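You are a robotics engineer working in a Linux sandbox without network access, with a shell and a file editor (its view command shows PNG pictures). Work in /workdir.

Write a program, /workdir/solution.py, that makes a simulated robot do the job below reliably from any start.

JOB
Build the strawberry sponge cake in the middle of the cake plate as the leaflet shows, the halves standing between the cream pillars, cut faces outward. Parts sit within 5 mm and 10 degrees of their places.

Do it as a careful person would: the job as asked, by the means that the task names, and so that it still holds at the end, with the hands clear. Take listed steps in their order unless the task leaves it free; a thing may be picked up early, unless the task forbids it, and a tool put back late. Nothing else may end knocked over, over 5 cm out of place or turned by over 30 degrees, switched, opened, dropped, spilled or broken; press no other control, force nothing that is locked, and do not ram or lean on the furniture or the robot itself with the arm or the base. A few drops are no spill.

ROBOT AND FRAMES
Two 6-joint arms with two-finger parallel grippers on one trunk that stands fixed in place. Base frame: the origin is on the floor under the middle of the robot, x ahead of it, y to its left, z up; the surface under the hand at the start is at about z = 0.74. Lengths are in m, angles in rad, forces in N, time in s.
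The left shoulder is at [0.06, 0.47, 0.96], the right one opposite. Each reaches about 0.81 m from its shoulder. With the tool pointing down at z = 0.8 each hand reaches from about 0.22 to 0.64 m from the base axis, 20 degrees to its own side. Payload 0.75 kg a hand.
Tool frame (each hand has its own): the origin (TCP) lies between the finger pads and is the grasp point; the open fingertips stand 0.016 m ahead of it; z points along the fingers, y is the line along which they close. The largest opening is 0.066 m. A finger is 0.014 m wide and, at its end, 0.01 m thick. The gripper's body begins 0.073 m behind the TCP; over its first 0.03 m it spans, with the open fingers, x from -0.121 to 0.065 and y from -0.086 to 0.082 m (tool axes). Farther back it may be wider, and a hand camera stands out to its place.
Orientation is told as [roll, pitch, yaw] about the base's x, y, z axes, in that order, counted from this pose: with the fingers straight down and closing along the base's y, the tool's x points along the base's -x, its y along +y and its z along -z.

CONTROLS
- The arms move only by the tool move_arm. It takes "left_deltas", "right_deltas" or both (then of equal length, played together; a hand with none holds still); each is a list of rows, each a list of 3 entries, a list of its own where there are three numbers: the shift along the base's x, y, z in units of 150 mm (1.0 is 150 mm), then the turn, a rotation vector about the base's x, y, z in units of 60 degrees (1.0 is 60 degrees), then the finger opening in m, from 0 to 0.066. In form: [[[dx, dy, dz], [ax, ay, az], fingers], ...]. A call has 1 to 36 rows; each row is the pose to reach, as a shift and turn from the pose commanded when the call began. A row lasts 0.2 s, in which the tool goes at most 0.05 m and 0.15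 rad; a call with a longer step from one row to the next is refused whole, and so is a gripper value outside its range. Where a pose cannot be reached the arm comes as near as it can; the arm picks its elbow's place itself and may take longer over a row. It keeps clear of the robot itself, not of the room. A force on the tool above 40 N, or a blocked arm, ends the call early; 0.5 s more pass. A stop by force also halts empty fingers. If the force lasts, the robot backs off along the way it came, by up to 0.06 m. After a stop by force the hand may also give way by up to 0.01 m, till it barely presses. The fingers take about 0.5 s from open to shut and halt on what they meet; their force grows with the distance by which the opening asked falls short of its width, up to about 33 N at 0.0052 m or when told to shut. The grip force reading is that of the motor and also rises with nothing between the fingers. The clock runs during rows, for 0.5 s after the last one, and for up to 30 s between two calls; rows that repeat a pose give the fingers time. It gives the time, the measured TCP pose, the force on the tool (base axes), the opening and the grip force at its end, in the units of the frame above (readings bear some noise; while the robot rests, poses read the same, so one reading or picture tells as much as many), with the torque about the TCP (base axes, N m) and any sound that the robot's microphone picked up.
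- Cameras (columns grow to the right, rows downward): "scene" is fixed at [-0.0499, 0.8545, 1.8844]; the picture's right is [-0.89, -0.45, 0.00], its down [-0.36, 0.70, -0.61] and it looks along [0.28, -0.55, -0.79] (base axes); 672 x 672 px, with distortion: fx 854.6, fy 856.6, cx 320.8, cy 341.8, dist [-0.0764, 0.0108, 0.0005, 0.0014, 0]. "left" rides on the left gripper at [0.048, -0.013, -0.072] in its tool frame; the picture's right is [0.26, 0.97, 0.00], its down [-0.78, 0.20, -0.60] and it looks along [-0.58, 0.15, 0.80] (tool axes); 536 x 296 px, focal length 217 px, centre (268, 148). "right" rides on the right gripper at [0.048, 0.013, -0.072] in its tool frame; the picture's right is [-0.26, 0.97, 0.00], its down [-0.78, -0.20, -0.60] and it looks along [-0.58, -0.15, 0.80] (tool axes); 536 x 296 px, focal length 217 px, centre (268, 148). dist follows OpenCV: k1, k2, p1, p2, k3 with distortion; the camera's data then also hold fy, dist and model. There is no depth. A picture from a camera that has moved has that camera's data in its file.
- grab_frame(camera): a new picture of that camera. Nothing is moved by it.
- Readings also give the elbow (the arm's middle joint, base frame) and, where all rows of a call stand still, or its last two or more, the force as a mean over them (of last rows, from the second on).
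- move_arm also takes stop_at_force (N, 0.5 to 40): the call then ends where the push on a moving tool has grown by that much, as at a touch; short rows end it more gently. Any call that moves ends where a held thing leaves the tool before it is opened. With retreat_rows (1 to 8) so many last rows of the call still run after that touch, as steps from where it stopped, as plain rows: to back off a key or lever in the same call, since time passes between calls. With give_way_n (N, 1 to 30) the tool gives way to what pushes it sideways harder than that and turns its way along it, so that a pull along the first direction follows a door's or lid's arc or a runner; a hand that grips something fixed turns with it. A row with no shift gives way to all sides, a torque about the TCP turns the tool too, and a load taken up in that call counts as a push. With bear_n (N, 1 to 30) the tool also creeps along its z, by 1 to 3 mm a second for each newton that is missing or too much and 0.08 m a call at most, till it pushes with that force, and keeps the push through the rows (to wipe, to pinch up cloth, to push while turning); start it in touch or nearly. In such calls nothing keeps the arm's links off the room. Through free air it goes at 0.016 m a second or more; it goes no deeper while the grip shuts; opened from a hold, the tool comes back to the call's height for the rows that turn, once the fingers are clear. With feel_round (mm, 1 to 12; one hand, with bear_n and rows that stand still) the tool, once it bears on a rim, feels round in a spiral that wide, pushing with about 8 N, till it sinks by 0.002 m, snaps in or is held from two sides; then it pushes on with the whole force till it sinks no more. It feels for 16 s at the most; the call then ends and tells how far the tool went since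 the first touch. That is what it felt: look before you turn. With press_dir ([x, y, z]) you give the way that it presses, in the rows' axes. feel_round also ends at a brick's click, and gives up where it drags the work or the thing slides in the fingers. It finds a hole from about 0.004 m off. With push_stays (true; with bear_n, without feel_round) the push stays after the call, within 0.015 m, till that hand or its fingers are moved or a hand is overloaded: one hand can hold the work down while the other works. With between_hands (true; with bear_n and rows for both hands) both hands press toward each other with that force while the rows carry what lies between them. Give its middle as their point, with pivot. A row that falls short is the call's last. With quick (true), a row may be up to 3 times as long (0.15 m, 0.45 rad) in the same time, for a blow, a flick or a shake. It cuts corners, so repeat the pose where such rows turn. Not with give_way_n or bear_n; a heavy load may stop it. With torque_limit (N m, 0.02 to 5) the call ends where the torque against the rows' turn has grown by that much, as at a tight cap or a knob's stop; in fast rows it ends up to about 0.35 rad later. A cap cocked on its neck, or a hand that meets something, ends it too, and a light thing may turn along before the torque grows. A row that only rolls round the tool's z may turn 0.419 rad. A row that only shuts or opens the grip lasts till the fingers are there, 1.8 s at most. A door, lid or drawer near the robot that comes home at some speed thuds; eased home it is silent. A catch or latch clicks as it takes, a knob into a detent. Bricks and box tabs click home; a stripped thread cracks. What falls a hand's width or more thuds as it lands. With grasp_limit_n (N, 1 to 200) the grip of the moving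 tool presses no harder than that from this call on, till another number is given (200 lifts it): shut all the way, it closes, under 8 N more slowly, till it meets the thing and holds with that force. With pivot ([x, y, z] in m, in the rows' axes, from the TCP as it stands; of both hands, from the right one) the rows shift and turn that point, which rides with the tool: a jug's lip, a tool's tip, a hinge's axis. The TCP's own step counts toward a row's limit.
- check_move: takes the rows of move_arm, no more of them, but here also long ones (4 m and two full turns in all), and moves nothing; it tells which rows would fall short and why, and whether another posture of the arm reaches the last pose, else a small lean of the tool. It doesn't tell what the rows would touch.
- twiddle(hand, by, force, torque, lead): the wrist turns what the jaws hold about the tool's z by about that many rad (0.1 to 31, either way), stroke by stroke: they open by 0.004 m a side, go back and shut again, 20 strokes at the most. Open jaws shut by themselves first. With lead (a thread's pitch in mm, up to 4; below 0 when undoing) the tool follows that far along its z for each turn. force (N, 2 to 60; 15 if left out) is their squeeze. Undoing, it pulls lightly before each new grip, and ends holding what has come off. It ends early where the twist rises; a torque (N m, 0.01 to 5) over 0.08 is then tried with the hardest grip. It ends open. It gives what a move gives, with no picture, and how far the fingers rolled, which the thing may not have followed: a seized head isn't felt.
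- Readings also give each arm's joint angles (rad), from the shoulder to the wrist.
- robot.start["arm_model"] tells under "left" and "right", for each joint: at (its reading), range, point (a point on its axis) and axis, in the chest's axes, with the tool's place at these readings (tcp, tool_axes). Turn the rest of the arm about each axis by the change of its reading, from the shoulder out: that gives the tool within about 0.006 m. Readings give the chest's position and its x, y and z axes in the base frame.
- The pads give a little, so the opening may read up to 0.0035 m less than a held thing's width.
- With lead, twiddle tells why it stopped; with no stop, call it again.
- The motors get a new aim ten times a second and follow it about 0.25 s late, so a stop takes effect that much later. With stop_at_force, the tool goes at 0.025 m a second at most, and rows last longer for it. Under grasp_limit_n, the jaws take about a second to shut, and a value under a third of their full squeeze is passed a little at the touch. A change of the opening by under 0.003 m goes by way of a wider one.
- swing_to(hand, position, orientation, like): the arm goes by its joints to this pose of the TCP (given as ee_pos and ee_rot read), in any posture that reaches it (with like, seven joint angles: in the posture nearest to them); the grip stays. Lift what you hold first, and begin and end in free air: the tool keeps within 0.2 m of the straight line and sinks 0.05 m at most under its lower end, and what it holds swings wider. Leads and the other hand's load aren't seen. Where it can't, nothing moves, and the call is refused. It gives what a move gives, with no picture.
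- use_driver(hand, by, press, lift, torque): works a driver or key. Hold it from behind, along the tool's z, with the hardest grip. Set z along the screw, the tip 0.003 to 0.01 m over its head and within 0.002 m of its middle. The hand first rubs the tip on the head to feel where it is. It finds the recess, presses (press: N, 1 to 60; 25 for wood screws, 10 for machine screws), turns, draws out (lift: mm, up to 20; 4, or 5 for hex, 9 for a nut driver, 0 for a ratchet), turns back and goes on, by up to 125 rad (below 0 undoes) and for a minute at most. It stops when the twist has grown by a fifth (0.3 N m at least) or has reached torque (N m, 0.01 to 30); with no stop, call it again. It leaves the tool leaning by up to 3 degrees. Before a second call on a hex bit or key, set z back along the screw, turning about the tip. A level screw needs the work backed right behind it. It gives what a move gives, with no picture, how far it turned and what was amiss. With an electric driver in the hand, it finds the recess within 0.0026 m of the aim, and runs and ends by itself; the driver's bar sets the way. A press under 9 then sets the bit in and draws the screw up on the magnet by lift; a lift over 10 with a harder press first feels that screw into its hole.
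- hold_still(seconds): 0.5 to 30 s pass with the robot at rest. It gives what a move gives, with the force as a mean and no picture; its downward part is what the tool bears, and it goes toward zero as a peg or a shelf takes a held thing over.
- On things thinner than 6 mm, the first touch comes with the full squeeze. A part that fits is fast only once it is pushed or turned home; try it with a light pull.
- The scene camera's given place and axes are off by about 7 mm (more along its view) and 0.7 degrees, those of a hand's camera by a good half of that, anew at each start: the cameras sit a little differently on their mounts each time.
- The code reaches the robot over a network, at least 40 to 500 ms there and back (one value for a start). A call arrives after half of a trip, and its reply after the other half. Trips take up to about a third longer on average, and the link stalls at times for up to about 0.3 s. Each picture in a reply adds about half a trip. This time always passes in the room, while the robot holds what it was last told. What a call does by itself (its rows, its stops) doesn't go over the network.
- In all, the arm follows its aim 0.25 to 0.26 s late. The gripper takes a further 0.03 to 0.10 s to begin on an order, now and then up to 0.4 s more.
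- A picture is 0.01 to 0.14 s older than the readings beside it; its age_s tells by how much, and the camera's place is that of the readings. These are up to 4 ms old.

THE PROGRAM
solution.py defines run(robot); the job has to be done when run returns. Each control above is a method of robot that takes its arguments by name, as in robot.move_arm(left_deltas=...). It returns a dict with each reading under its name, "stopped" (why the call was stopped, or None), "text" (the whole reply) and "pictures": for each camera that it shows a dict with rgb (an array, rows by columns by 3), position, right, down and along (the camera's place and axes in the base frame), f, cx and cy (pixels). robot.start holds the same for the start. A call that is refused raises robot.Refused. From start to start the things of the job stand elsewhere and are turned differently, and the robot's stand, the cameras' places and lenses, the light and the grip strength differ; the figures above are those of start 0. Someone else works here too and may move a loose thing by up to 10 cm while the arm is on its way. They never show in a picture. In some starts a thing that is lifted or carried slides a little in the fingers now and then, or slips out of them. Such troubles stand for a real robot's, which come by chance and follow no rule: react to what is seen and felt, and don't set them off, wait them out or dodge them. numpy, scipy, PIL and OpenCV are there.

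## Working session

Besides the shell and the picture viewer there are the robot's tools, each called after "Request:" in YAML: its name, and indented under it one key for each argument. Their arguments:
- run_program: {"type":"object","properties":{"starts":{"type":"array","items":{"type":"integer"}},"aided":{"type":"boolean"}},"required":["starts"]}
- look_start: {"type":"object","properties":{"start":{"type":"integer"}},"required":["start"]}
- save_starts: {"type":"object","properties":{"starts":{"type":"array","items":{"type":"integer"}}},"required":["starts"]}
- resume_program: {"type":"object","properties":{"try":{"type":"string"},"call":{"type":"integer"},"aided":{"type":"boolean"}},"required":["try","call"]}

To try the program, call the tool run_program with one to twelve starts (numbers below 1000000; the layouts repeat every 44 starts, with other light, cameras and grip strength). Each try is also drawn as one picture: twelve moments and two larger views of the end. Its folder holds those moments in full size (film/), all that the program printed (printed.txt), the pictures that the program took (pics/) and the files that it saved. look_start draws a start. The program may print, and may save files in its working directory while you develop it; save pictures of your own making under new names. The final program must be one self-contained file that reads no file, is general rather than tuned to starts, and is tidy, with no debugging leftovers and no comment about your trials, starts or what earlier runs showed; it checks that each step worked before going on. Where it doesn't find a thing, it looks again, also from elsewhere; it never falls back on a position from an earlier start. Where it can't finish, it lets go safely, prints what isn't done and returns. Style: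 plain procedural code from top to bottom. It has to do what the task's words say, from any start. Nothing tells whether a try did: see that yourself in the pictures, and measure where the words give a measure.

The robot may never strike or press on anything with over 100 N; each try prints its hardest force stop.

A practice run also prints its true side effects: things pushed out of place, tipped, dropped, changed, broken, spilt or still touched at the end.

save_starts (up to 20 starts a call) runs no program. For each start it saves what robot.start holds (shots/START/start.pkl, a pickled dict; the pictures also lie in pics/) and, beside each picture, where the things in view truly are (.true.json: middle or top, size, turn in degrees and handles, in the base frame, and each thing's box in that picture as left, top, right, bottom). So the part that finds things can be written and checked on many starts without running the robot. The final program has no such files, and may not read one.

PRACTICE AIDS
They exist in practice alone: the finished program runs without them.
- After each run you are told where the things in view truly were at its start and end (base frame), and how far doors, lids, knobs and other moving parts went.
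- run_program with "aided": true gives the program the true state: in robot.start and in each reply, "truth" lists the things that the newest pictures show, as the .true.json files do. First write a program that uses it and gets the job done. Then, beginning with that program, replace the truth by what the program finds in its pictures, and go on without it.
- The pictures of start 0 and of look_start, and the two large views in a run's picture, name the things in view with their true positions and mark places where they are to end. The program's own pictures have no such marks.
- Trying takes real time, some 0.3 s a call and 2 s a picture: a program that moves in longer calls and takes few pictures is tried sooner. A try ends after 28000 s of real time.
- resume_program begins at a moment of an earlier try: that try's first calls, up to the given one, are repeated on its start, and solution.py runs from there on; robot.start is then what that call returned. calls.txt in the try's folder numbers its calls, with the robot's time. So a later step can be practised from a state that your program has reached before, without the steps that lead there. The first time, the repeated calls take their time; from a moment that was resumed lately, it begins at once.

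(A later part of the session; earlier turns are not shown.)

```bash
cd /workdir; cat src/55_look.py src/57_find.py src/60_plan.py
```

```text
# ---------------------------------------------------------------- looking

def viewpoints(hand, target, distance, aims, without):
    """Free hand poses that put the target at one of the aims in the picture, the lines of view, and how hidden it is."""
    shift, axes = world.arm[hand].mount
    heading, tilt, aim = (a.ravel() for a in np.meshgrid(np.arange(-180, 180, 20), np.arange(-30, 61, 15), range(len(aims))))
    R = attitude(np.radians(heading), np.radians(tilt))
    gaze = unit(np.c_[np.array(aims) * (SIDE[hand], 1), np.ones(len(aims))]) @ axes.T
    line = (R @ gaze[aim, :, None])[..., 0]
    eye = target - distance * line
    p = eye - R @ shift
    good = reachable(hand, p, R) & (line[:, 2] < -0.45) & (p[:, 2] > (TABLE if world.trays else ABOVE_ALL))
    good[good] = hand_room(hand, p[good], R[good]) > 0.025
    spots = target + 0.01 * np.vstack([np.eye(3), -np.eye(3)[:2]])
    hidden = 1 - in_sight(eye[good, None], spots, posts(without)).mean(-1)
    return p[good], R[good], line[good], hidden


def look(hand, target, distance, aims, steepness, without=None, count=2):
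    """Takes pictures of the target from different sides, with as little travel as may be."""
    use(hand)
    stretches = np.array([1, 1.3, 1.7, 2.2])
    options = [viewpoints(hand, target, distance * stretch, aims, without) for stretch in stretches]
    p, R, line, hidden = (np.concatenate(column) for column in zip(*options))
    if not len(p):
        raise Unfinished("the %s hand cannot look at %s" % (hand, target.round(2)))
    farther = np.repeat(stretches, [len(option[0]) for option in options])
    views = []
    for _ in range(count):
        cost = (0.6 * np.abs(inverse(hand, p, R) - joints(hand)).max(-1) + 2.5 * np.abs(line[:, 2] + steepness)
                + 3 * hidden + 2 * farther + 0.2 * dice.random(len(p)))
        for view in views:
            cost += 10 * np.maximum(0, 0.55 - length(line - unit(target - view.p)))
        travel(hand, p[cost.argmin()], R[cost.argmin()])
        views.append(snap(hand))
    return views


def look_across(view, target):
    """The other hand's picture of what a hand holds, taken across the line of that hand's own view."""
    other, body = HANDS[view.hand == "left"], new_thing("hand", *tool(view.hand))
    world.things.append(body)
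    try:
        options = [viewpoints(other, target, distance, CLOSE_AIMS + CAKE_AIMS, body) for distance in (0.19, 0.23, 0.27, 0.32)]
        p, R, line, hidden = (np.concatenate(column) for column in zip(*options))
        if not len(p):
            return []
        best = np.argmin(3 * (line @ unit(target - view.p)) ** 2 - 4 * line[:, 2] + 8 * length(p - target) + 3 * hidden
                         + 0.6 * np.abs(inverse(other, p, R) - joints(other)).max(-1))
        world.arm[other].parked = False
        travel(other, p[best], R[best])
        views = [snap(other)]
        use(view.hand)
        return views
    finally:
        forget(body)


def look_all_round(hand, target, count):
    """Takes pictures of the target in postures that differ as much as may be."""
    use(hand)
    options = [viewpoints(hand, target, distance, WIDE_AIMS, None) for distance in (0.19, 0.25, 0.31)]
    p, R, _, _ = (np.concatenate(column) for column in zip(*options))
    q = inverse(hand, p, R)
    spread = q * (2, 1, 1, 1, 1, 0.6)
    chosen = [int(np.argmin(length(p - target) + np.abs(q[:, 5])))] if len(p) else []
    while 0 < len(chosen) < count:
        gaps = length(spread[:, None] - spread[chosen]).min(1)
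        chosen.append(int(np.argmax(np.where(np.abs(q[:, 5]) < 2.2, gaps, 0))))
    views = []
    for k in sorted(chosen, key=lambda k: q[k, 5]):
        travel(hand, p[k], R[k])
        views.append(snap(hand))
    return views


def overview(hand, askew=0.0):
    """Pictures of this hand's side of the table, from high up; askew turns the hand for a fresh look."""
    use(hand)
    fingers(hand, WIDEST)
    views = []
    for x, y, heading, tilt in OVERVIEW:
        travel(hand, np.array([x, y * SIDE[hand], 1.02]), attitude(np.radians(heading * SIDE[hand]) + askew, np.radians(tilt)))
        views.append(snap(hand))
    return views


# ---------------------------------------------------------------- knowing where things are

def the(kind):
    return known(kind)[0]


def calibrate(views, near):
    """Finds each arm's errors from the plate's rings in pictures from many sides."""
    sightings = []
    for view in views:
        seen, score = find_plate([view], near)
        if score > 0.003:
            sightings.append(trace(view, seen, 6))
    log("calibrate", near, [sum(s.view.hand == hand for s in sightings) for hand in HANDS])
    if min(sum(s.view.hand == hand for s in sightings) for hand in HANDS) < 4:
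        raise Lost("the plate")
    plate = new_thing("plate", np.median([s.thing.p for s in sightings], 0))
    for sighting in sightings:
        sighting.thing = plate
    adjust(sightings, 20, HANDS)
    adjust(sightings, 2, HANDS)
    adjust([trace(view, plate, 4) for view in views], 1, HANDS)
    return plate


def look_at_sponge(hand, p, without):
    use(hand)
    fingers(hand, WIDEST)
    return look(hand, p + 0.015 * UP, 0.24, CAKE_AIMS, 0.7, without)


def survey(askew):
    """Finds the plate, the sponges and the trays, and calibrates both arms on them; returns the pictures."""
    usual = {hand: np.array([0.58, 0.32 * SIDE[hand], PEDESTAL]) for hand in HANDS}
    world.things, world.trays = [], []
    views = overview("left", askew) + overview("right", askew)
    plate = spot_plate(views, np.array([0.5, 0.0]), 0.24)
    for hand, kind in SPONGES.items():
        sponge, score = find_sponge(kind, [view for view in views if view.hand == hand], usual[hand], 0.18)
        if score < 0.015:
            raise Lost("the " + kind)
        world.things.append(sponge)
    world.back = min(sponge.p[0] for sponge in world.things) + 0.09
    for hand, kind in SPONGES.items():
        views += look_all_round(hand, plate, 5) + look_at_sponge(hand, the(kind).p, the(kind))
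    world.things = [calibrate(views, plate)]
    for hand, kind in SPONGES.items():
        own = [view for view in views if view.hand == hand]
        world.things.append(find_sponge(kind, own, usual[hand], 0.18)[0])
        find_yaw(own[-2:], the(kind))
    for reach in (5, 3, 2):
        counts = adjust([trace(view, thing, reach) for view in views for thing in world.things], reach / 4, HANDS)
    log("survey", counts.reshape(len(views), -1).T, [np.degrees(world.arm[h].errors[:6]) for h in HANDS])
    if counts.reshape(len(views), -1).sum(0).min() < 60:
        raise Lost("the plate or a sponge")
    for hand, kind in SPONGES.items():
        sponge = the(kind)
        tray = find_tray([view for view in views if length(view.p - sponge.p) < 0.5], sponge.p - (0.075, 0, 0), 0.04)
        world.trays.append(tray)
        for fixture, x, y in (("pedestal", 0.075, 0), ("holder", -0.026, -0.099 * SIDE[hand])):
            world.things.append(new_thing(fixture, np.r_[(tray.p + tray.R @ (x, y, 0))[:2], TRAY_FLOOR]))
    between = np.mean([tray.p for tray in world.trays], 0)
    world.back, world.front = find_wood_end(views, between, 1), find_wood_end(views, between, -1)
    return views


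def layers():
    """The plate and the sponges that lie on it, from the bottom up."""
    sponges = [thing for thing in known("pillared sponge") + known("nested sponge")
               if length((thing.p - the("plate").p)[:2]) < 0.065]
    return [the("plate")] + sponges


def on_cake(thing):
    return length((centre(thing) - layers()[-1].p)[:2]) < 0.08 and centre(thing)[2] > PLATE_TOP + 0.03


def riders(layer):
    """The small parts that a sponge bears."""
    shifts = [(thing, centre(thing) - layer.p) for thing in world.things if thing.kind in SMALL and "sponge" in layer.kind]
    return [thing for thing, shift in shifts if length(shift[:2]) < 0.08 and 0.03 < shift[2] < 0.09]


def missing(kind):
    return KINDS[kind].count - len(known(kind))


def add_parts(views, spots, kinds, way):
    """Takes the spots that look most like a missing part for such parts."""
    fits = [(fit_part(kind, best_views(views, spot, 3), spot, 0.004, way), spot)
            for spot in spots if best_views(views, spot, 1) for kind in kinds if missing(kind) and vacant(spot, kind)]
    for part, spot in sorted(fits, key=lambda fit: -fit[0].score):
        enough = KINDS[part.kind].sure * (0.65 if on_cake(part) or part.kind == "rose" else 1)
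        if way == "stuck":
            enough = 0.25 if length((centre(part) - spot)[:2]) < 0.01 else np.inf
        DEV.fits.append((part.kind, way, part.score, centre(part), missing(part.kind), vacant(centre(part), part.kind)))
        if missing(part.kind) and part.score > enough and vacant(centre(part), part.kind):
            world.things.append(part)


def vacant(p, kind):
    """Whether no known small part of this kind's colour is at a point."""
    alike = [thing for thing in world.things if thing.kind in SMALL and (thing.kind == "pick") == (kind == "pick")]
    return all(length(p - centre(thing)) > (0.03 if thing.kind == "rose" else 0.021) for thing in alike)


def take_stock(views):
    """Drops the loose small parts that the pictures do not bear out, and finds the missing ones."""
    for thing in [thing for thing in world.things if thing.kind in SMALL and not on_cake(thing)]:
        shown = best_views(views, centre(thing), 3)
        if not shows(shown, thing) and match(thing.kind, shown, centre(thing)[None], thing.R[None], 0.5)[0] < 0.15:
            forget(thing)
    add_parts(views, [holder.p + 0.0775 * UP for holder in known("holder")], ("pick",), "stuck")
    for kind in ("pick", "rose") if len(layers()) == 3 else ():
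        add_parts(views, [centre(places(kind)[0])], (kind,), "stuck")
    red = colour_spots(views, "red", 0.014)
    add_parts(views, red, ("half", "berry"), "standing")
    add_parts(views, red, ("rose", "half", "berry"), "lying")
    add_parts(views, colour_spots(views, "green", 0.008), ("pick",), "lying")


def search_table(kind):
    """Looks over the whole table, from new sides each time, till all parts of this kind are known."""
    for _ in range(4):
        if not missing(kind):
            return
        hands, askew = sorted(HANDS, key=lambda hand: world.arm[hand].parked), dice.uniform(-0.6, 0.6)
        views = [view for hand in hands for view in overview(hand, askew)]
        views += sight(hands[-1], layers())
        take_stock(views)
        log("stock", [missing(k) for k in SMALL])
    if missing(kind):
        raise Unfinished("a %s cannot be found" % kind)


def fit_round(views, stack):
    """Fits a stack of round things to the pictures; tells whether enough of each one's circles were found."""
    for reach in (7, 4, 2):
        if "sponge" in stack[-1].kind:
            find_yaw(views, stack[-1])
        counts = adjust([trace(view, thing, reach) for thing in stack for view in views], reach / 4)
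    log("counts", counts)
    return counts.reshape(len(stack), -1).sum(1)[[0, -1]].min() >= 25


def take_along(group, before, after):
    """Moves the records of things that stand on one that has moved."""
    motion = after.R @ before.R.T
    for rider in group:
        rider.p, rider.R = after.p + motion @ (rider.p - before.p), motion @ rider.R


def sight(hand, stack):
    """Measures the plate with its sponges, or one sponge, afresh; looks farther round if it has moved."""
    before, borne = [new_thing(layer.kind, layer.p, layer.R) for layer in stack], [riders(layer) for layer in stack]
    for attempt in range(4):
        views = look_at_sponge(hand, stack[-1].p, stack[-1])
        if fit_round(views, stack):
            break
        views += overview(hand, dice.uniform(-0.6, 0.6)) if attempt else []
        world.things = [thing for thing in world.things if not any(thing is layer for layer in stack)]
        for layer, old in zip(stack, before):
            if layer.kind == "plate":
                found, _ = find_plate(views, spot_plate(views, old.p, 0.13))
            else:
                found, _ = find_sponge(layer.kind, views, old.p, 0.13)
            layer.p, layer.R = found.p, old.R
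            world.things.append(layer)
    else:
        raise Unfinished("the %s cannot be found" % stack[-1].kind)
    log("sight", hand, [(t.kind[:3], (t.p - b.p)[:2] * 1e3, round(np.degrees(bearing(t.R[:, 0])), 1)) for t, b in zip(stack, before)])
    for layer, old, group in zip(stack, before, borne):
        take_along(group, old, layer)
        layer.seen_by = hand
    return views


def examine(hand, thing):
    """Measures a small part in two close pictures."""
    kind, near, shape = thing.kind, centre(thing), KINDS[thing.kind]
    use(hand)
    if kind == "rose":
        fingers(hand, WIDEST)
    views = look(hand, near, 0.15, WIDE_AIMS if kind == "rose" else CLOSE_AIMS, 0.95, thing)
    upright, way = thing.R[2, 2] > 0.98, "stuck" if shape.sunk else "standing"
    found = fit_part(kind, views, near, 0.004, way if upright else "lying")
    if upright and shape.sunk and length((centre(found) - near)[:2]) > 0.01:
        found.score = 0.0
    if found.score < shape.sure + 0.1:
        other = fit_part(kind, views, near, 0.008, "lying" if upright or shape.sunk else way)
        log("other", "%.2f %.2f" % (found.score, other.score), other.R[2, 2])
        if other.score > found.score + 0.08 and (other.R[2, 2] < 0.85 or not upright):
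            found = other
    log("examine", hand, kind, "%.2f" % found.score, (centre(found) - near) * 1e3, "tilt %.0f" % np.degrees(np.arccos(min(1, found.R[2, 2]))))
    forget(thing)
    if not vacant(centre(found), kind) or not (found.score > 0.65 * shape.sure or found.score > 0.1 and shows(views, found)):
        raise Lost("a %s is not where it was" % kind)
    thing.p, thing.R, thing.seen_by, thing.views = found.p, found.R, hand, views
    world.things.append(thing)


def measure(hand, thing):
    if thing.kind in SMALL:
        examine(hand, thing)
    else:
        sight(hand, layers() if any(thing is layer for layer in layers()) else [thing])


# ---------------------------------------------------------------- planning

def tool_poses(kind, p, R):
    """The tool's pose for each pose of the part, each hold and each spin."""
    shape = KINDS[kind]
    spun = (R[:, None] @ turn(2, np.arange(shape.spins) * 2 * np.pi / shape.spins))[:, None]
    shift, axes = np.array([hold.p for hold in shape.holds]), np.array([hold.R for hold in shape.holds])
    return p[:, None, None] + (spun @ shift[:, None, :, None])[..., 0], spun @ axes[:, None]


def effort(hand, p, R):
    """How awkward these tool poses are; infinite where the arm cannot take them."""
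    cost = np.full(p.shape[:-1], np.inf)
    good = (np.abs(R[..., 2, 1]) < 0.6) & (R[..., 2, 2] < -0.25) & (extension(hand, p, R) < REACH)
    good[good] = reachable(hand, p[good], R[good]) & reachable(hand, p[good] + HOVER * UP, R[good])
    p, R = p[good], R[good]
    _, _, _, roll, pitch, spin = inverse(hand, p, R).T
    tilt = np.arccos(-R[:, 2, 2].clip(-1, 1))
    cost[good] = (tilt ** 2 + 25 * np.maximum(0, tilt - 1.05) ** 2 + 10 * R[:, 2, 1] ** 2 + 0.04 * spin ** 2 + 0.1 * roll ** 2
                  + 3 * np.maximum(0, 0.45 - pitch) + (np.maximum(0, extension(hand, p, R) - 0.56) / 0.03) ** 2)
    return cost


def pose_costs(hand, p, R, width, opening, obstacles):
    """The effort of gripping at these tool poses, with the room round the hand counted in."""
    cost = effort(hand, p, R)
    good = np.isfinite(cost)
    points = np.vstack([gripper(hand, opening), finger(width, 1), finger(width, -1)])
    room = clearance(place(p[good], R[good], points), obstacles)
    tight = 0.005 / np.clip(room, 0.001, 0.01) - 0.5 + 5000 * np.maximum(0, 0.001 - room)
    cost[good] += np.where(room > -0.007, tight, np.inf)
    return cost


def grip_costs(kind, p, R, without):
    """The cost of each hand, hold and spin for a part at one pose."""
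    shape = KINDS[kind]
    tool_p, tool_R = (poses[0] for poses in tool_poses(kind, p[None], R[None]))
    obstacles = posts(without)
    if "sponge" in kind:
        obstacles = np.vstack([obstacles, np.delete(posts_of(new_thing(kind, p, R)), 1, 0)])
    gaps = np.array([(hold.width, hold.opening) for hold in shape.holds])
    costs = np.zeros((len(HANDS),) + tool_p.shape[:2])
    for width, opening in np.unique(gaps, axis=0):
        chosen = gaps[:, 0] == width
        costs[:, chosen] = [pose_costs(hand, tool_p[chosen], tool_R[chosen], width, opening, obstacles) for hand in HANDS]
    return costs + np.array([hold.cost for hold in shape.holds])[:, None]


def free_spots(thing):
    """Points on the table and the trays with room for a small part, the roomiest first."""
    sides = sorted(tray.p[1] for tray in world.trays)
    low, high = np.array([world.front + 0.02, sides[0] - TRAY_HALF[1], 0]), np.array([world.back - 0.015, sides[1] + TRAY_HALF[1], 0])
    grid = ground_grid((low + high) / 2, (high - low)[:2] / 2, 0.01).reshape(-1, 3)
    room = np.minimum(grid - low, high - grid)[:, :2].min(-1)
    grid[:, 2] = floor_under(grid)
    for tray in world.trays:
        room = np.minimum(room, np.abs(over_rim(tray, grid)) + 0.005)
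    for x, y, radius, _ in posts(thing):
        room = np.minimum(room, length(grid[:, :2] - (x, y)) - radius)
    room -= length(hull(thing.kind) - middle(thing.kind)).max() + 0.003
    spots = []
    while room.max() > 0:
        spots.append(grid[room.argmax()])
        room[length(grid - spots[-1]) < 0.045] = 0
    return np.reshape(spots, (-1, 3))


def resting_places(thing):
    """Poses in which a small part can be put down for a new grip."""
    kind, spots = thing.kind, free_spots(thing)
    tilts = list(turn(1, KINDS[kind].rests)) + [thing.R] * bool(thing.R[2, 2] < 0.9 and not KINDS[kind].sunk)
    yaws = np.arange(1 if kind == "berry" and len(tilts) == 1 else 12) * np.pi / 6
    R = np.vstack([turn(2, yaws) @ tilt for tilt in tilts])
    feet = -R @ middle(kind) - (R[:, 2] @ (hull(kind) - middle(kind)).T).min(-1)[:, None] * UP
    return (spots[:, None] + feet).reshape(-1, 3), np.tile(R, (len(spots), 1, 1))


def near_places(goal):
    """Places beside a sponge's own where it stands firm, so that one hand can pass it to the other."""
    shifts = np.vstack([reach * outward(np.arange(12) * np.pi / 6) for reach in (0.012, 0.022)])
    return goal.p + shifts, np.tile(goal.R, (len(shifts), 1, 1))


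def cost_to_go(spots, goal):
    """What is left to pay from each resting place, and with the part in hand by each hold."""
    in_hand = goal
    for _ in range(3):
        resting = (spots + in_hand).min(1) + HOP_COST
        in_hand = np.minimum(goal, (spots + resting[:, None]).min(0, initial=np.inf))
    return resting, in_hand


def plan(things, goals):
    """The next hop toward filling the goals: the part, the hand, the hold, and where it is put down."""
    kind = things[0].kind
    sources = np.array([grip_costs(kind, thing.p, thing.R, thing).min(-1).ravel() for thing in things])
    ends = [grip_costs(kind, goal.p, goal.R, min(things, key=lambda t: length(t.p - goal.p))).min(-1).ravel() for goal in goals]
    p, R = resting_places(min(things, key=lambda thing: thing.R[2, 2])) if kind in SMALL else near_places(goals[0])
    tool_p, tool_R = tool_poses(kind, p, R)
    spots = np.hstack([effort(hand, tool_p, tool_R).min(-1) + [hold.cost for hold in KINDS[kind].holds] for hand in HANDS])
    checked = set()
    while True:
        ways = [cost_to_go(spots, end) for end in ends]
        totals = np.array([(sources + in_hand).min(1) for _, in_hand in ways])
        pairs = zip(*linear_sum_assignment(np.minimum(totals, 100)))
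        g, t = min(pairs, key=lambda pair: totals[pair])
        if np.isinf(totals[g, t]):
            return Record(thing=things[t], cost=np.inf)
        resting, in_hand = ways[g]
        option = (sources[t] + in_hand).argmin()
        hand, hold = divmod(option, len(KINDS[kind].holds))
        hop = Record(thing=things[t], hand=HANDS[hand], hold=hold, goal=goals[g], cost=totals[g, t], turns=None, grip=None)
        if ends[g][option] <= in_hand[option]:
            hop.end = goals[g]
            return hop
        spot = (spots[:, option] + resting).argmin()
        if spot in checked:
            hop.end = new_thing(kind, p[spot], R[spot])
            return hop
        checked.add(spot)
        spots[spot] = grip_costs(kind, p[spot], R[spot], things[t]).min(-1).ravel()


def fetch(thing):
    """A hop that brings a small part nearer, held anyhow, for when no proper hold gets at it."""
    headings, tilts = np.radians(np.meshgrid(np.arange(0, 360, 10), STEEP[STEEP >= 0]))
    R, here = attitude(headings, tilts), centre(thing)
    width = 2 * length((KINDS[thing.kind].bodies[0][1] - middle(thing.kind))[:, :2]).max() - 0.008
    opening, spots, options = min(WIDEST, width + 0.016), free_spots(thing), []
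    remote = 20 * np.maximum(0, np.min([length((spots - SHOULDER[hand])[:, :2]) for hand in HANDS], 0) - 0.55)
    for hand, pinch in product(HANDS, PINCH + width * np.array([0, 0.2])):
        taking = (pose_costs(hand, here - pinch * R[..., 2], R, width, opening, posts(thing))
                  + 3 * (R[..., 1] @ thing.R[:, 2]) ** 2 + 3 * (pinch > PINCH))
        for k in np.argsort(remote + 9 * (length((spots - SHOULDER[hand])[:, :2]) > 0.66), kind="stable")[:6]:
            there = spots[k] + (here[2] - floor_under(here)) * UP
            leaving = pose_costs(hand, there - pinch * R[..., 2], R, width, opening, posts(thing)) + remote[k]
            swing = wrap(headings[:, None] - headings[..., None])
            costs = taking[..., None] + leaving[:, None] + 0.3 * np.abs(swing)
            best = np.unravel_index(costs.argmin(), costs.shape)
            options.append((costs[best], hand, pinch, R[best[:2]], there, turn(2, swing[best])))
    if not options:
        return Record(thing=thing, cost=np.inf)
    cost, hand, pinch, R, there, swing = min(options, key=lambda option: option[0])
    grip = Record(p=middle(thing.kind) - pinch * thing.R.T @ R[:, 2], R=thing.R.T @ R, width=width, opening=opening, play=0.8 * width)
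    end = new_thing(thing.kind, there + swing @ (thing.p - here), swing @ thing.R)
    return Record(thing=thing, hand=hand, grip=grip, end=end, goal=None, cost=cost + 4 * HOP_COST, turns=None)
```

```bash
cd /workdir; cat src/70_carry.py src/80_job.py src/90_run.py dev/hook.py dev/wrap.py
```

```text
# ---------------------------------------------------------------- carrying

def choose_spins(hop):
    """Fixes the tool's pose in the part's frame, and the very pose in which the part is put down."""
    thing, end, shape = hop.thing, hop.end, KINDS[hop.thing.kind]
    hand, hold = HANDS.index(hop.hand), shape.holds[hop.hold]
    here, there = (grip_costs(thing.kind, pose.p, pose.R, thing)[hand, hop.hold] for pose in (thing, end))
    spins = turn(2, np.arange(shape.spins) * 2 * np.pi / shape.spins)
    swing = np.arccos(np.clip((np.einsum("aij,bij->ab", thing.R @ spins, end.R @ spins) - 1) / 2, -1, 1))
    costs = here[:, None] + there + 0.3 * swing
    first, last = np.unravel_index(costs.argmin(), costs.shape)
    if hop.turns is not None:
        first, last = hop.turns
    hop.grip = Record(p=spins[first] @ hold.p, R=spins[first] @ hold.R, width=hold.width, opening=hold.opening, play=0.005)
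    hop.end = new_thing(thing.kind, end.p, end.R @ spins[last] @ spins[first].T)


def gripped(pose, grip):
    return pose.p + pose.R @ grip.p, pose.R @ grip.R


def lower(hand, p, R, heights):
    """Comes down to a pose in stages, correcting the aim on the way, till something is in the way; returns the miss."""
    for height in heights[:-1]:
        miss = glide(hand, p + height * UP, R, gain=0.7)
        DEV.stages.append(miss * 1e3)
        if miss[2] < -0.014:
            return miss - height * UP
    return glide(hand, p + heights[-1] * UP, R, step=0.006)


def confirm_part(view, thing):
    """Tells from a close picture whether a small part has stayed, and refines its place."""
    kind, views, stuck = thing.kind, thing.views + [view], KINDS[thing.kind].sunk and thing.R[2, 2] > 0.98
    spread = np.array([0.001, 0.001, 0, 0, 0, 0.05 * (kind == "half")])
    p, R, _ = search(lambda p, R, coarseness: match(kind, views, p, R, 0, stuck), centre(thing)[None], thing.R[None], spread, 5)
    log("confirm %.2f" % match(kind, [view], p[None], R[None], 0, stuck)[0], (p - centre(thing)) * 1e3, "%.1f" % np.degrees(length(turn_between(thing.R, R))))
    thing.p, thing.R = p - R @ middle(kind), R
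    return match(kind, [view], p[None], R[None], 0, stuck)[0] > 0.4 * KINDS[kind].sure


def confirm_sponge(view, sponge):
    """Tells from a close picture whether a sponge has stayed."""
    shifts = np.vstack([np.zeros(3), lathe([(0.012, 0), (0.03, 0)])])
    scores = [top_score(view, new_thing(sponge.kind, sponge.p + shift), bearing(sponge.R[None, :, 0])) for shift in shifts]
    scores = average(np.vstack(scores), 1, doubt=20)
    log("confirm %.3f %.3f" % (scores[0], scores[1:].max()))
    return scores[0] > 0.5 * scores[1:].max()


def check_stem(hop):
    """Measures with both cameras how a part with a stem sits in the fingers; tells whether it can be stuck in so."""
    hand, grip, kind = hop.hand, hop.grip, hop.thing.kind
    views, (tool_p, tool_R) = [snap(hand)], tool(hand)
    R0 = tool_R @ grip.R.T
    p0, spread = tool_p + R0 @ (middle(kind) - grip.p), np.array([0.0015] * 3 + [0.08] * 3)
    views += look_across(views[0], p0 - 0.5 * R0 @ middle(kind))

    def score(p, R, coarseness):
        unlikely = (length(p - p0) / 0.003) ** 2 + (length(turn_between(R0, R)) / 0.15) ** 2
        return match(kind, views, p, R, coarseness) - 0.015 * np.log1p(unlikely)

    moves = dice.normal(size=(600, 6)) * spread * dice.uniform(0, 3, (600, 1))
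    p, R, best = search(score, p0 + moves[:, :3], rotation(moves[:, 3:]) @ R0, spread, 12)
    log("stem %.2f" % best, "was %.2f" % match(kind, views, p0[None], R0[None])[0], len(views), "head", (p - p0) * 1e3 @ tool_R, "turn", np.degrees(turn_between(R0, R)) @ tool_R, "tip", (p - p0 - (R - R0) @ middle(kind)) * 1e3)
    DEV.held(p0, R0, p, R)
    if best > 0.5 * KINDS[kind].sure:
        grip.p, grip.R = middle(kind) + R.T @ (tool_p - p), R.T @ tool_R
        world.arm[hand].load = (hull(kind) - grip.p) @ grip.R
    p, R = gripped(hop.end, grip)
    return reachable(hand, p, R) and clearance(place(p, R, gripper(hand, grip.opening))[None], posts())[0] > -0.008


def let_go(hop, rise):
    arm = world.arm[hop.hand]
    arm.hop, arm.load = None, np.zeros((0, 3))
    fingers(hop.hand, hop.grip.opening)
    p, R = tool(hop.hand)
    glide(hop.hand, p + rise * UP, R)


def leave(thing, p, R):
    """Notes where a part has been left, with whatever it bears."""
    borne = riders(thing)
    take_along(borne, thing, new_thing(thing.kind, p, R))
    for rider in borne:
        rider.seen_by, rider.slack = None, max(rider.slack, 0.66)
    thing.p, thing.R, thing.seen_by = p, R, None
    world.things.append(thing)


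def lay_aside(hop):
    """Lowers a part that cannot go to its place: a small one on to a free spot, a sponge on to what is under it."""
    hand, (p, R) = hop.hand, tool(hop.hand)
    points = np.vstack([world.arm[hand].load, finger(gap(hand), 1), finger(gap(hand), -1)])
    if hop.thing.kind in SMALL:
        attitudes = np.vstack([turn(2, np.arange(12) * np.pi / 6) @ axes for axes in (R, FINGERS_DOWN)])
        spots = free_spots(hop.thing)[:, None] + (HOVER - (attitudes[:, 2] @ points.T).min(-1))[:, None] * UP
        attitudes = np.broadcast_to(attitudes, spots.shape + (3,))
        costs = pose_costs(hand, spots - (HOVER - 0.002) * UP, attitudes, gap(hand), hop.grip.opening, posts())
        costs += 2 * length(spots - p) + 3 * (np.arange(24) >= 12)
        if np.isfinite(costs).any():
            with suppress(Lost):
                travel(hand, best_of(spots, -costs)[0], best_of(attitudes, -costs)[0])
    p, R = tool(hand)
    glide(hand, np.r_[p[:2], floor_under(p, hop.thing.kind not in SMALL) - (points @ R[2]).min()], R)


def empty_hands():
    """Ends a carry that has gone wrong, with the part put down and the hand clear of it."""
    for hand, arm in world.arm.items():
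        hop, arm.hop = arm.hop, None
        if hop:
            if len(arm.load) and gap(hand) > 0.003:
                lay_aside(hop)
            p, R = tool(hand)
            R = R @ hop.grip.R.T
            p = p - R @ hop.grip.p
            let_go(hop, 2 * HOVER)
            if hop.thing.kind not in SMALL:
                leave(hop.thing, np.r_[p[:2], floor_under(p, for_sponge=True)], turn(2, bearing(R[:, 0])))


def pick_up(hop, rise):
    hand, thing, grip, arm = hop.hand, hop.thing, hop.grip, world.arm[hop.hand]
    use(hand)
    fingers(hand, grip.opening)
    p, R = gripped(thing, grip)
    travel(hand, p + HOVER * UP, R)
    thing.seen_by = None
    if not (confirm_part if thing.kind in SMALL else confirm_sponge)(snap(hand), thing):
        raise Lost("the %s has moved" % thing.kind)
    p, R = gripped(thing, grip)
    miss = lower(hand, p, R, (0.028, 0.012, 0.0))
    log("grasp", hand, thing.kind, "miss", miss * 1e3, "tilt %.0f" % np.degrees(np.arccos(min(1, -R[2, 2]))), "h %.0f" % (grip.p[2] * 1e3), *DEV.stages[-2:])
    if length(miss) > 0.008:
        glide(hand, p + 2 * HOVER * UP, R)
        raise Lost("the fingers cannot get round the " + thing.kind)
    forget(thing)
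    arm.hop = hop
    fingers(hand, 0.0, grasp_limit_n=12 if thing.kind in SMALL else 200)
    grip.p = grip.p - thing.R.T @ (miss - R[:, 1] * (miss @ R[:, 1]))
    arm.load = (hull(thing.kind) - grip.p) @ grip.R
    DEV.gap = gap(hand)
    glide(hand, p + rise * UP, R, gain=0.7)


def put_down(hop, heights):
    """Lowers the part and lets it go, unless something stops it short; tells whether it is down."""
    hand, (p, R) = hop.hand, gripped(hop.end, hop.grip)
    miss = lower(hand, p, R, heights)
    log("put", "miss", miss * 1e3, "gap %.1f %.1f" % (DEV.gap * 1e3, gap(hand) * 1e3), "tilt %.0f" % np.degrees(np.arccos(min(1, -R[2, 2]))), *DEV.stages[-3:])
    if miss[2] < (-0.011 if hop.thing.kind in SMALL else -0.02):
        glide(hand, p + (heights[0] + 0.012) * UP, R)
        return False
    let_go(hop, HOVER)
    leave(hop.thing, hop.end.p, hop.end.R)
    return True


def carry(hop):
    """Takes a part from where it is to the end of the hop."""
    if hop.grip is None:
        choose_spins(hop)
    thing, hand, sunk = hop.thing, hop.hand, KINDS[hop.thing.kind].sunk
    if thing.kind not in SMALL and length(hop.end.p - thing.p) < 0.07:
        pick_up(hop, 0.016)
        p, R = gripped(hop.end, hop.grip)
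        glide(hand, p + 0.012 * UP, R, gain=0.7)
        if put_down(hop, (0.008, 0.004, -0.002)):
            return
    else:
        pick_up(hop, HOVER + sunk * (thing.R[2, 2] > 0.98))
        sunk *= hop.end.R[2, 2] > 0.98
        DEV.tag += " held"
        for _ in range(3 if sunk else 1):
            p, R = gripped(hop.end, hop.grip)
            travel(hand, p + (sunk + HOVER) * UP, R)
            if sunk and not check_stem(hop):
                break
            if put_down(hop, (sunk + 0.028, sunk + 0.012, sunk + 0.005, -0.0015)):
                return
    layers()[-1].seen_by = None
    raise Lost("the %s does not go into its place" % thing.kind)


# ---------------------------------------------------------------- the steps of the leaflet

def places(kind):
    """Where the parts of a kind belong, going by the layer under them."""
    plate, angles = the("plate"), np.arange(6) * SIXTH
    if kind == "pillared sponge":
        return [new_thing(kind, plate.p + 0.01 * UP)]
    lower_layer = the("pillared sponge")
    if kind == "half":
        return [new_thing(kind, lower_layer.p + R @ (0.07, 0, 0.03), R) for R in lower_layer.R @ turn(2, angles + SIXTH / 2)]
    if kind == "nested sponge":
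        return [new_thing(kind, np.r_[(plate.p + lower_layer.p)[:2] / 2, PLATE_TOP + 0.064], lower_layer.R)]
    upper_layer = the("nested sponge")
    if kind == "berry":
        return [new_thing(kind, upper_layer.p + R @ (0.056, 0, 0.03)) for R in upper_layer.R @ turn(2, angles)]
    return [new_thing(kind, upper_layer.p + {"pick": -0.023, "rose": 0.0295}[kind] * UP)]


def offset(thing, goal):
    """How far a part is from a place, as a share of the 5 mm and 10 degrees allowed; a hole centres a stem by itself."""
    shift = centre(thing) - centre(goal)
    tilt = np.arccos(min(1, thing.R[2, 2]))
    spins = KINDS[thing.kind].spins
    yaw = abs(wrap(bearing(thing.R[:, 0]) - bearing(goal.R[:, 0]), 2 * np.pi / spins)) * (spins <= 6)
    sideways = 0.015 if KINDS[thing.kind].sunk else 0.005
    return max(length(shift[:2]) / sideways, abs(shift[2]) / 0.008, max(tilt, yaw) / np.radians(10))


def sort_out(kind):
    """The parts of a kind that are not yet in place, and the places that are still open."""
    loose, goals = [], places(kind)
    for thing in known(kind):
        goal = min(goals, key=lambda goal: offset(thing, goal))
        if offset(thing, goal) < thing.slack:
            goals = [other for other in goals if other is not goal]
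        else:
            loose.append(thing)
    return loose, goals


def apart(p, things):
    return min(length(p - thing.p) for thing in things)


def work_site():
    """Where on the plate the pillared sponge stands while it gets its halves: nearer a shoulder if the plate is far off."""
    site = places("pillared sponge")[0]
    ways = [(SHOULDER[hand] - site.p) * (1, 1, 0) for hand in HANDS]
    way = ways[int(length(ways[0]) > max(0.7, length(ways[1]) + 0.05))]
    if length(way) > 0.645:
        site.p = site.p + unit(way) * min(0.05, length(way) - 0.625)
    return site


def turning_hop(goals, handy):
    """A hop that turns the pillared sponge on the spot, to bring open places to where they are handy."""
    sponge, end = the("pillared sponge"), work_site()
    end.R = turn(2, SIXTH * np.round(bearing(sponge.R[:, 0]) / SIXTH))
    costs = grip_costs(sponge.kind, sponge.p, sponge.R, sponge)
    tool_p, tool_R = tool_poses(sponge.kind, sponge.p[None], sponge.R[None])
    rolls = np.array([inverse(hand, tool_p[0], tool_R[0])[..., 5] for hand in HANDS])
    options = []
    for sixths in (-2, -1, 1, 2):
        turned = [sponge.p + turn(2, sixths * SIXTH) @ (goal.p - sponge.p) for goal in goals]
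        gaps = np.array([apart(p, handy) for p in turned])
        both = costs + np.roll(grip_costs(sponge.kind, end.p, end.R, sponge), -sixths, 2)
        both[np.abs(rolls - np.roll(rolls, -sixths, 2)) > 2.8] = np.inf
        both[[HANDS.index(hand) for hand in HANDS if world.arm[hand].parked]] += 1
        options.append((both.min() - 3 * (gaps < 0.02).sum() + 40 * gaps.min(), sixths, np.unravel_index(both.argmin(), both.shape)))
    cost, sixths, (hand, hold, spin) = min(options)
    return Record(thing=sponge, hand=HANDS[hand], hold=hold, end=end, goal=end, cost=cost, turns=(spin, (spin + sixths) % 6),
                  grip=None)


def handy_places():
    """The places between the pillars that a hand gets at with ease."""
    everywhere, others = places("half"), world.things
    world.things = [thing for thing in others if thing.kind != "half"]
    costs = [(grip_costs("half", spot.p, spot.R, None).min((1, 2)) + (0, 1.5)).min() for spot in everywhere]
    world.things = others
    return [spot for spot, cost in zip(everywhere, costs) if cost <= max(1.7, min(costs) + 0.8)]


def next_hop(loose, goals):
    """What to carry next for these parts to fill these places; the remotest place comes first."""
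    if loose[0].kind == "half":
        if length(the("pillared sponge").p - work_site().p) > 0.012:
            return plan(known("pillared sponge"), [work_site()])
        handy = handy_places()
        if all(apart(goal.p, handy) > 0.02 for goal in goals):
            return turning_hop(goals, handy)
        goals = [goal for goal in goals if apart(goal.p, handy) < 0.02]
    astray = [thing for thing in loose if on_cake(thing) and apart(thing.p, goals) < 0.04]
    if astray:
        return plan(astray, goals)
    remotest = max(goals, key=lambda goal: min(length(goal.p - SHOULDER[hand]) for hand in HANDS))
    return plan([thing for thing in loose if not on_cake(thing)] or loose, [remotest] if loose[0].kind == "berry" else goals)


def nearer_hand(thing):
    return min(HANDS, key=lambda hand: length(thing.p - SHOULDER[hand]) + 0.12 * world.arm[hand].parked)


def work(hop, candidates):
    """Does the next thing that the hop needs: a look at the cake, a look at the part, or the hop itself."""
    if np.isinf(hop.cost):
        unseen = [thing for thing in candidates if thing.seen_by is None]
        if not unseen:
            raise Unfinished("the %s cannot be gripped and brought to its place" % candidates[0].kind)
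        return measure(min(HANDS, key=lambda hand: length(unseen[0].p - SHOULDER[hand])), unseen[0])
    log("plan", hop.thing.kind, hop.hand, "%.1f" % hop.cost, hop.thing.p * 1e3, hop.end.p * 1e3, hop.turns)
    DEV.tag = hop.thing.kind
    if length((hop.end.p - the("plate").p)[:2]) < 0.125 and layers()[-1].seen_by != hop.hand:
        sight(hop.hand, layers())
    elif hop.thing.seen_by != hop.hand:
        measure(hop.hand, hop.thing)
    else:
        if hop.end is hop.goal and not hop.turns:
            hop.thing.slack = min(0.9, hop.thing.slack + 0.08)
        carry(hop)
        DEV.tag = "after " + hop.thing.kind
        measure(hop.hand, hop.thing)
        log("OFFSET %.2f" % min(offset(hop.thing, goal) for goal in places(hop.thing.kind)))


def recover(setback):
    """Frees the hands after a setback, so that the step can begin anew."""
    log("LOST", setback)
    world.setbacks += 1
    if world.setbacks > 25:
        raise Unfinished(setback)
    empty_hands()


def build(kind):
    """Brings all parts of a kind to their places, measuring each before and after it is carried."""
    DEV.mark(kind)
    for _ in range(30 + 25 * KINDS[kind].count):
        try:
            search_table(kind)
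            loose, goals = sort_out(kind)
            if not goals:
                return
            hop = next_hop(loose, goals)
            if hop.cost > 4 * HOP_COST and hop.thing.kind in SMALL:
                hop = min([hop] + [fetch(thing) for thing in loose if not on_cake(thing)], key=lambda hop: hop.cost)
            work(hop, loose)
        except Lost as setback:
            recover(setback)
    raise Unfinished("the %s does not stay in place" % kind)


def fetch_rose():
    """Brings the rose nearer if it lies far off, where the cake would come to hide it."""
    for _ in range(8):
        try:
            search_table("rose")
            rose = the("rose")
            if min(length((centre(rose) - SHOULDER[hand])[:2]) for hand in HANDS) < 0.63:
                return
            hop = fetch(rose)
            if np.isinf(hop.cost) and rose.seen_by:
                return
            work(hop, [rose])
        except Lost as setback:
            recover(setback)


def in_place(kind):
    """Measures the parts of a kind that have not been seen since they moved; tells whether all are in place."""
    try:
        for thing in sorted(known(kind), key=lambda thing: bearing(thing.p - the("plate").p)):
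            if thing.seen_by is None:
                hand = nearer_hand(layers()[-1])
                if layers()[-1].seen_by != hand:
                    sight(hand, layers())
                measure(hand, thing)
    except Lost as setback:
        recover(setback)
        return False
    log("in place", kind, ["%.2f" % min(offset(thing, goal) for goal in places(kind)) for thing in known(kind)])
    return not sort_out(kind)[1]


def review_berries():
    """Looks over the finished cake and marks the berries that do not show where they were put."""
    try:
        views = sight(nearer_hand(layers()[-1]), layers())
    except Lost as setback:
        return recover(setback)
    for berry in known("berry"):
        log("review", shows(views, berry))
        if not shows(views, berry):
            berry.seen_by, berry.slack = None, max(berry.slack, 0.8)


def complete(kinds):
    """Builds a stage of the cake, over again if one of its steps has upset another."""
    for _ in range(5):
        for kind in kinds:
            build(kind)
        if "berry" in kinds:
            review_berries()
        if all(in_place(kind) for kind in kinds):
            return
    raise Unfinished("the %s does not stay in place" % " or ".join(sorted(set(kinds))))


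def wake(robot):
    """Sets up what is known before the first look."""
    world.robot, world.reply, world.arm, world.setbacks = robot, robot.start, {}, 0
    world.things, world.trays, world.back, world.front = [], [], 0.56, 0.0
    for hand in HANDS:
        (p, R), picture = read_pose(hand), robot.start["pictures"][hand]
        world.arm[hand] = Record(errors=NO_ERRORS, mount=(R.T @ (picture["position"] - p), R.T @ picture_axes(picture)),
                                 opening=WIDEST, hop=None, load=np.zeros((0, 3)), moving=np.zeros(6), parked=False)
        renew_command(hand)


def first_look():
    for attempt in range(4):
        try:
            views = survey(0.25 * attempt * (-1) ** attempt)
            take_stock(views)
            log("stock", [missing(k) for k in SMALL], world.front, world.back, [(t.kind[:3], (t.p * 1e3).round()) for t in world.things[:3] + known("rose")])
            return
        except Lost as lost:
            log("LOST", lost)
    raise Unfinished("the plate and the sponges cannot be found")


def run(robot):
    wake(robot)
    try:
        first_look()
        fetch_rose()
        complete(["pillared sponge", "half", "pillared sponge"])
        complete(["nested sponge"])
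        complete(["berry", "pick", "rose"])
    except (Unfinished, robot.Refused) as reason:
        print("Not finished:", reason)
    with suppress(Lost, robot.Refused):
        empty_hands()
        use(None)


# ================= dev hooks
import pickle, time, traceback
np.set_printoptions(precision=1, suppress=True, linewidth=200)
DEV = Record(file=None, shots=[], t0=time.time(), tag='', stages=[], moves=[], fits=[])
def log(*a):
    if DEV.file is None: DEV.file = open('log.txt', 'w')
    print('%6.1f %5.0f %4.0f' % (world.reply['clock'], time.time() - DEV.t0, time.process_time()), *a, file=DEV.file, flush=True)
class Spy:
    def __init__(self, robot): self.r, self.start, self.Refused, self.n = robot, robot.start, robot.Refused, 0
    def move_arm(self, **k):
        self.n += 1
        r = self.r.move_arm(**k)
        if r['stopped'] or not r['text'].startswith('clock'): log('STOPPED', r['stopped'], r['text'].split('clock')[0][:300].replace('\n', ' '))
        for key in r:
            if 'sound' in key and r[key]: log('SOUND', r[key])
        return r
    def grab_frame(self, camera):
        self.n += 1
        r = self.r.grab_frame(camera=camera)
        if camera != 'scene':
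            pic = dict(r['pictures'][camera]); pic['rgb'] = cv2.imencode('.png', pic['rgb'])[1]
            DEV.shots.append(dict(hand=camera, pic=pic, truth=r.get('truth'), tag=DEV.tag, call=self.n, state={k: v for k, v in world.reply.items() if k not in ('text', 'pictures', 'truth')},
                                  errors={h: world.arm[h].errors.copy() for h in HANDS}, things=[(t.kind, t.p.copy(), t.R.copy()) for t in world.things]))
        return r
_send = send
def send(hand, poses, **k):
    arm = world.arm[hand]; moving = arm.moving.copy(); r = _send(hand, poses, **k)
    DEV.moves.append(dict(hand=hand, poses=poses, read=read_pose(hand), moving=moving, load=len(arm.load), clock=world.reply['clock'], force=world.reply[hand + '_contact_force'], ran=r, opening=arm.opening, gap=gap(hand), who=traceback.extract_stack()[-3].name + '<' + traceback.extract_stack()[-4].name))
    return r
def dump():
    start = {k: v for k, v in world.robot.start.items()}
    for k in range(0, len(DEV.shots), 80): pickle.dump(DEV.shots[k:k + 80], open('shots_%02d.pkl' % (k // 80), 'wb'))
    pickle.dump(dict(start=start, shots=[], fits=DEV.fits, moves=DEV.moves, errors={h: world.arm[h].errors for h in HANDS}), open('log.pkl', 'wb'))
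def _held(*a): DEV.shots[-1]['held'] = a
def _mark(kind):
    log('MARK', kind, 'call', world.robot.n)
    state = {k: v for k, v in vars(world).items() if k not in ('robot', 'reply')}
    keep = [(t, t.__dict__.pop('views', None)) for t in world.things]
    pickle.dump(state, open('mark_%d.pkl' % world.robot.n, 'wb'))
    for t, v in keep:
        if v is not None: t.views = v
DEV.held, DEV.mark = _held, _mark
_run = run
def run(robot):
    try: _run(Spy(robot))
    except Exception: log(traceback.format_exc()); print(traceback.format_exc())
    finally:
        log('END', [(t.kind, (t.p * 1e3).round(1), round(np.degrees(bearing(t.R[:, 0])))) for t in world.things if t.kind not in ('pedestal', 'holder')]); dump()
```

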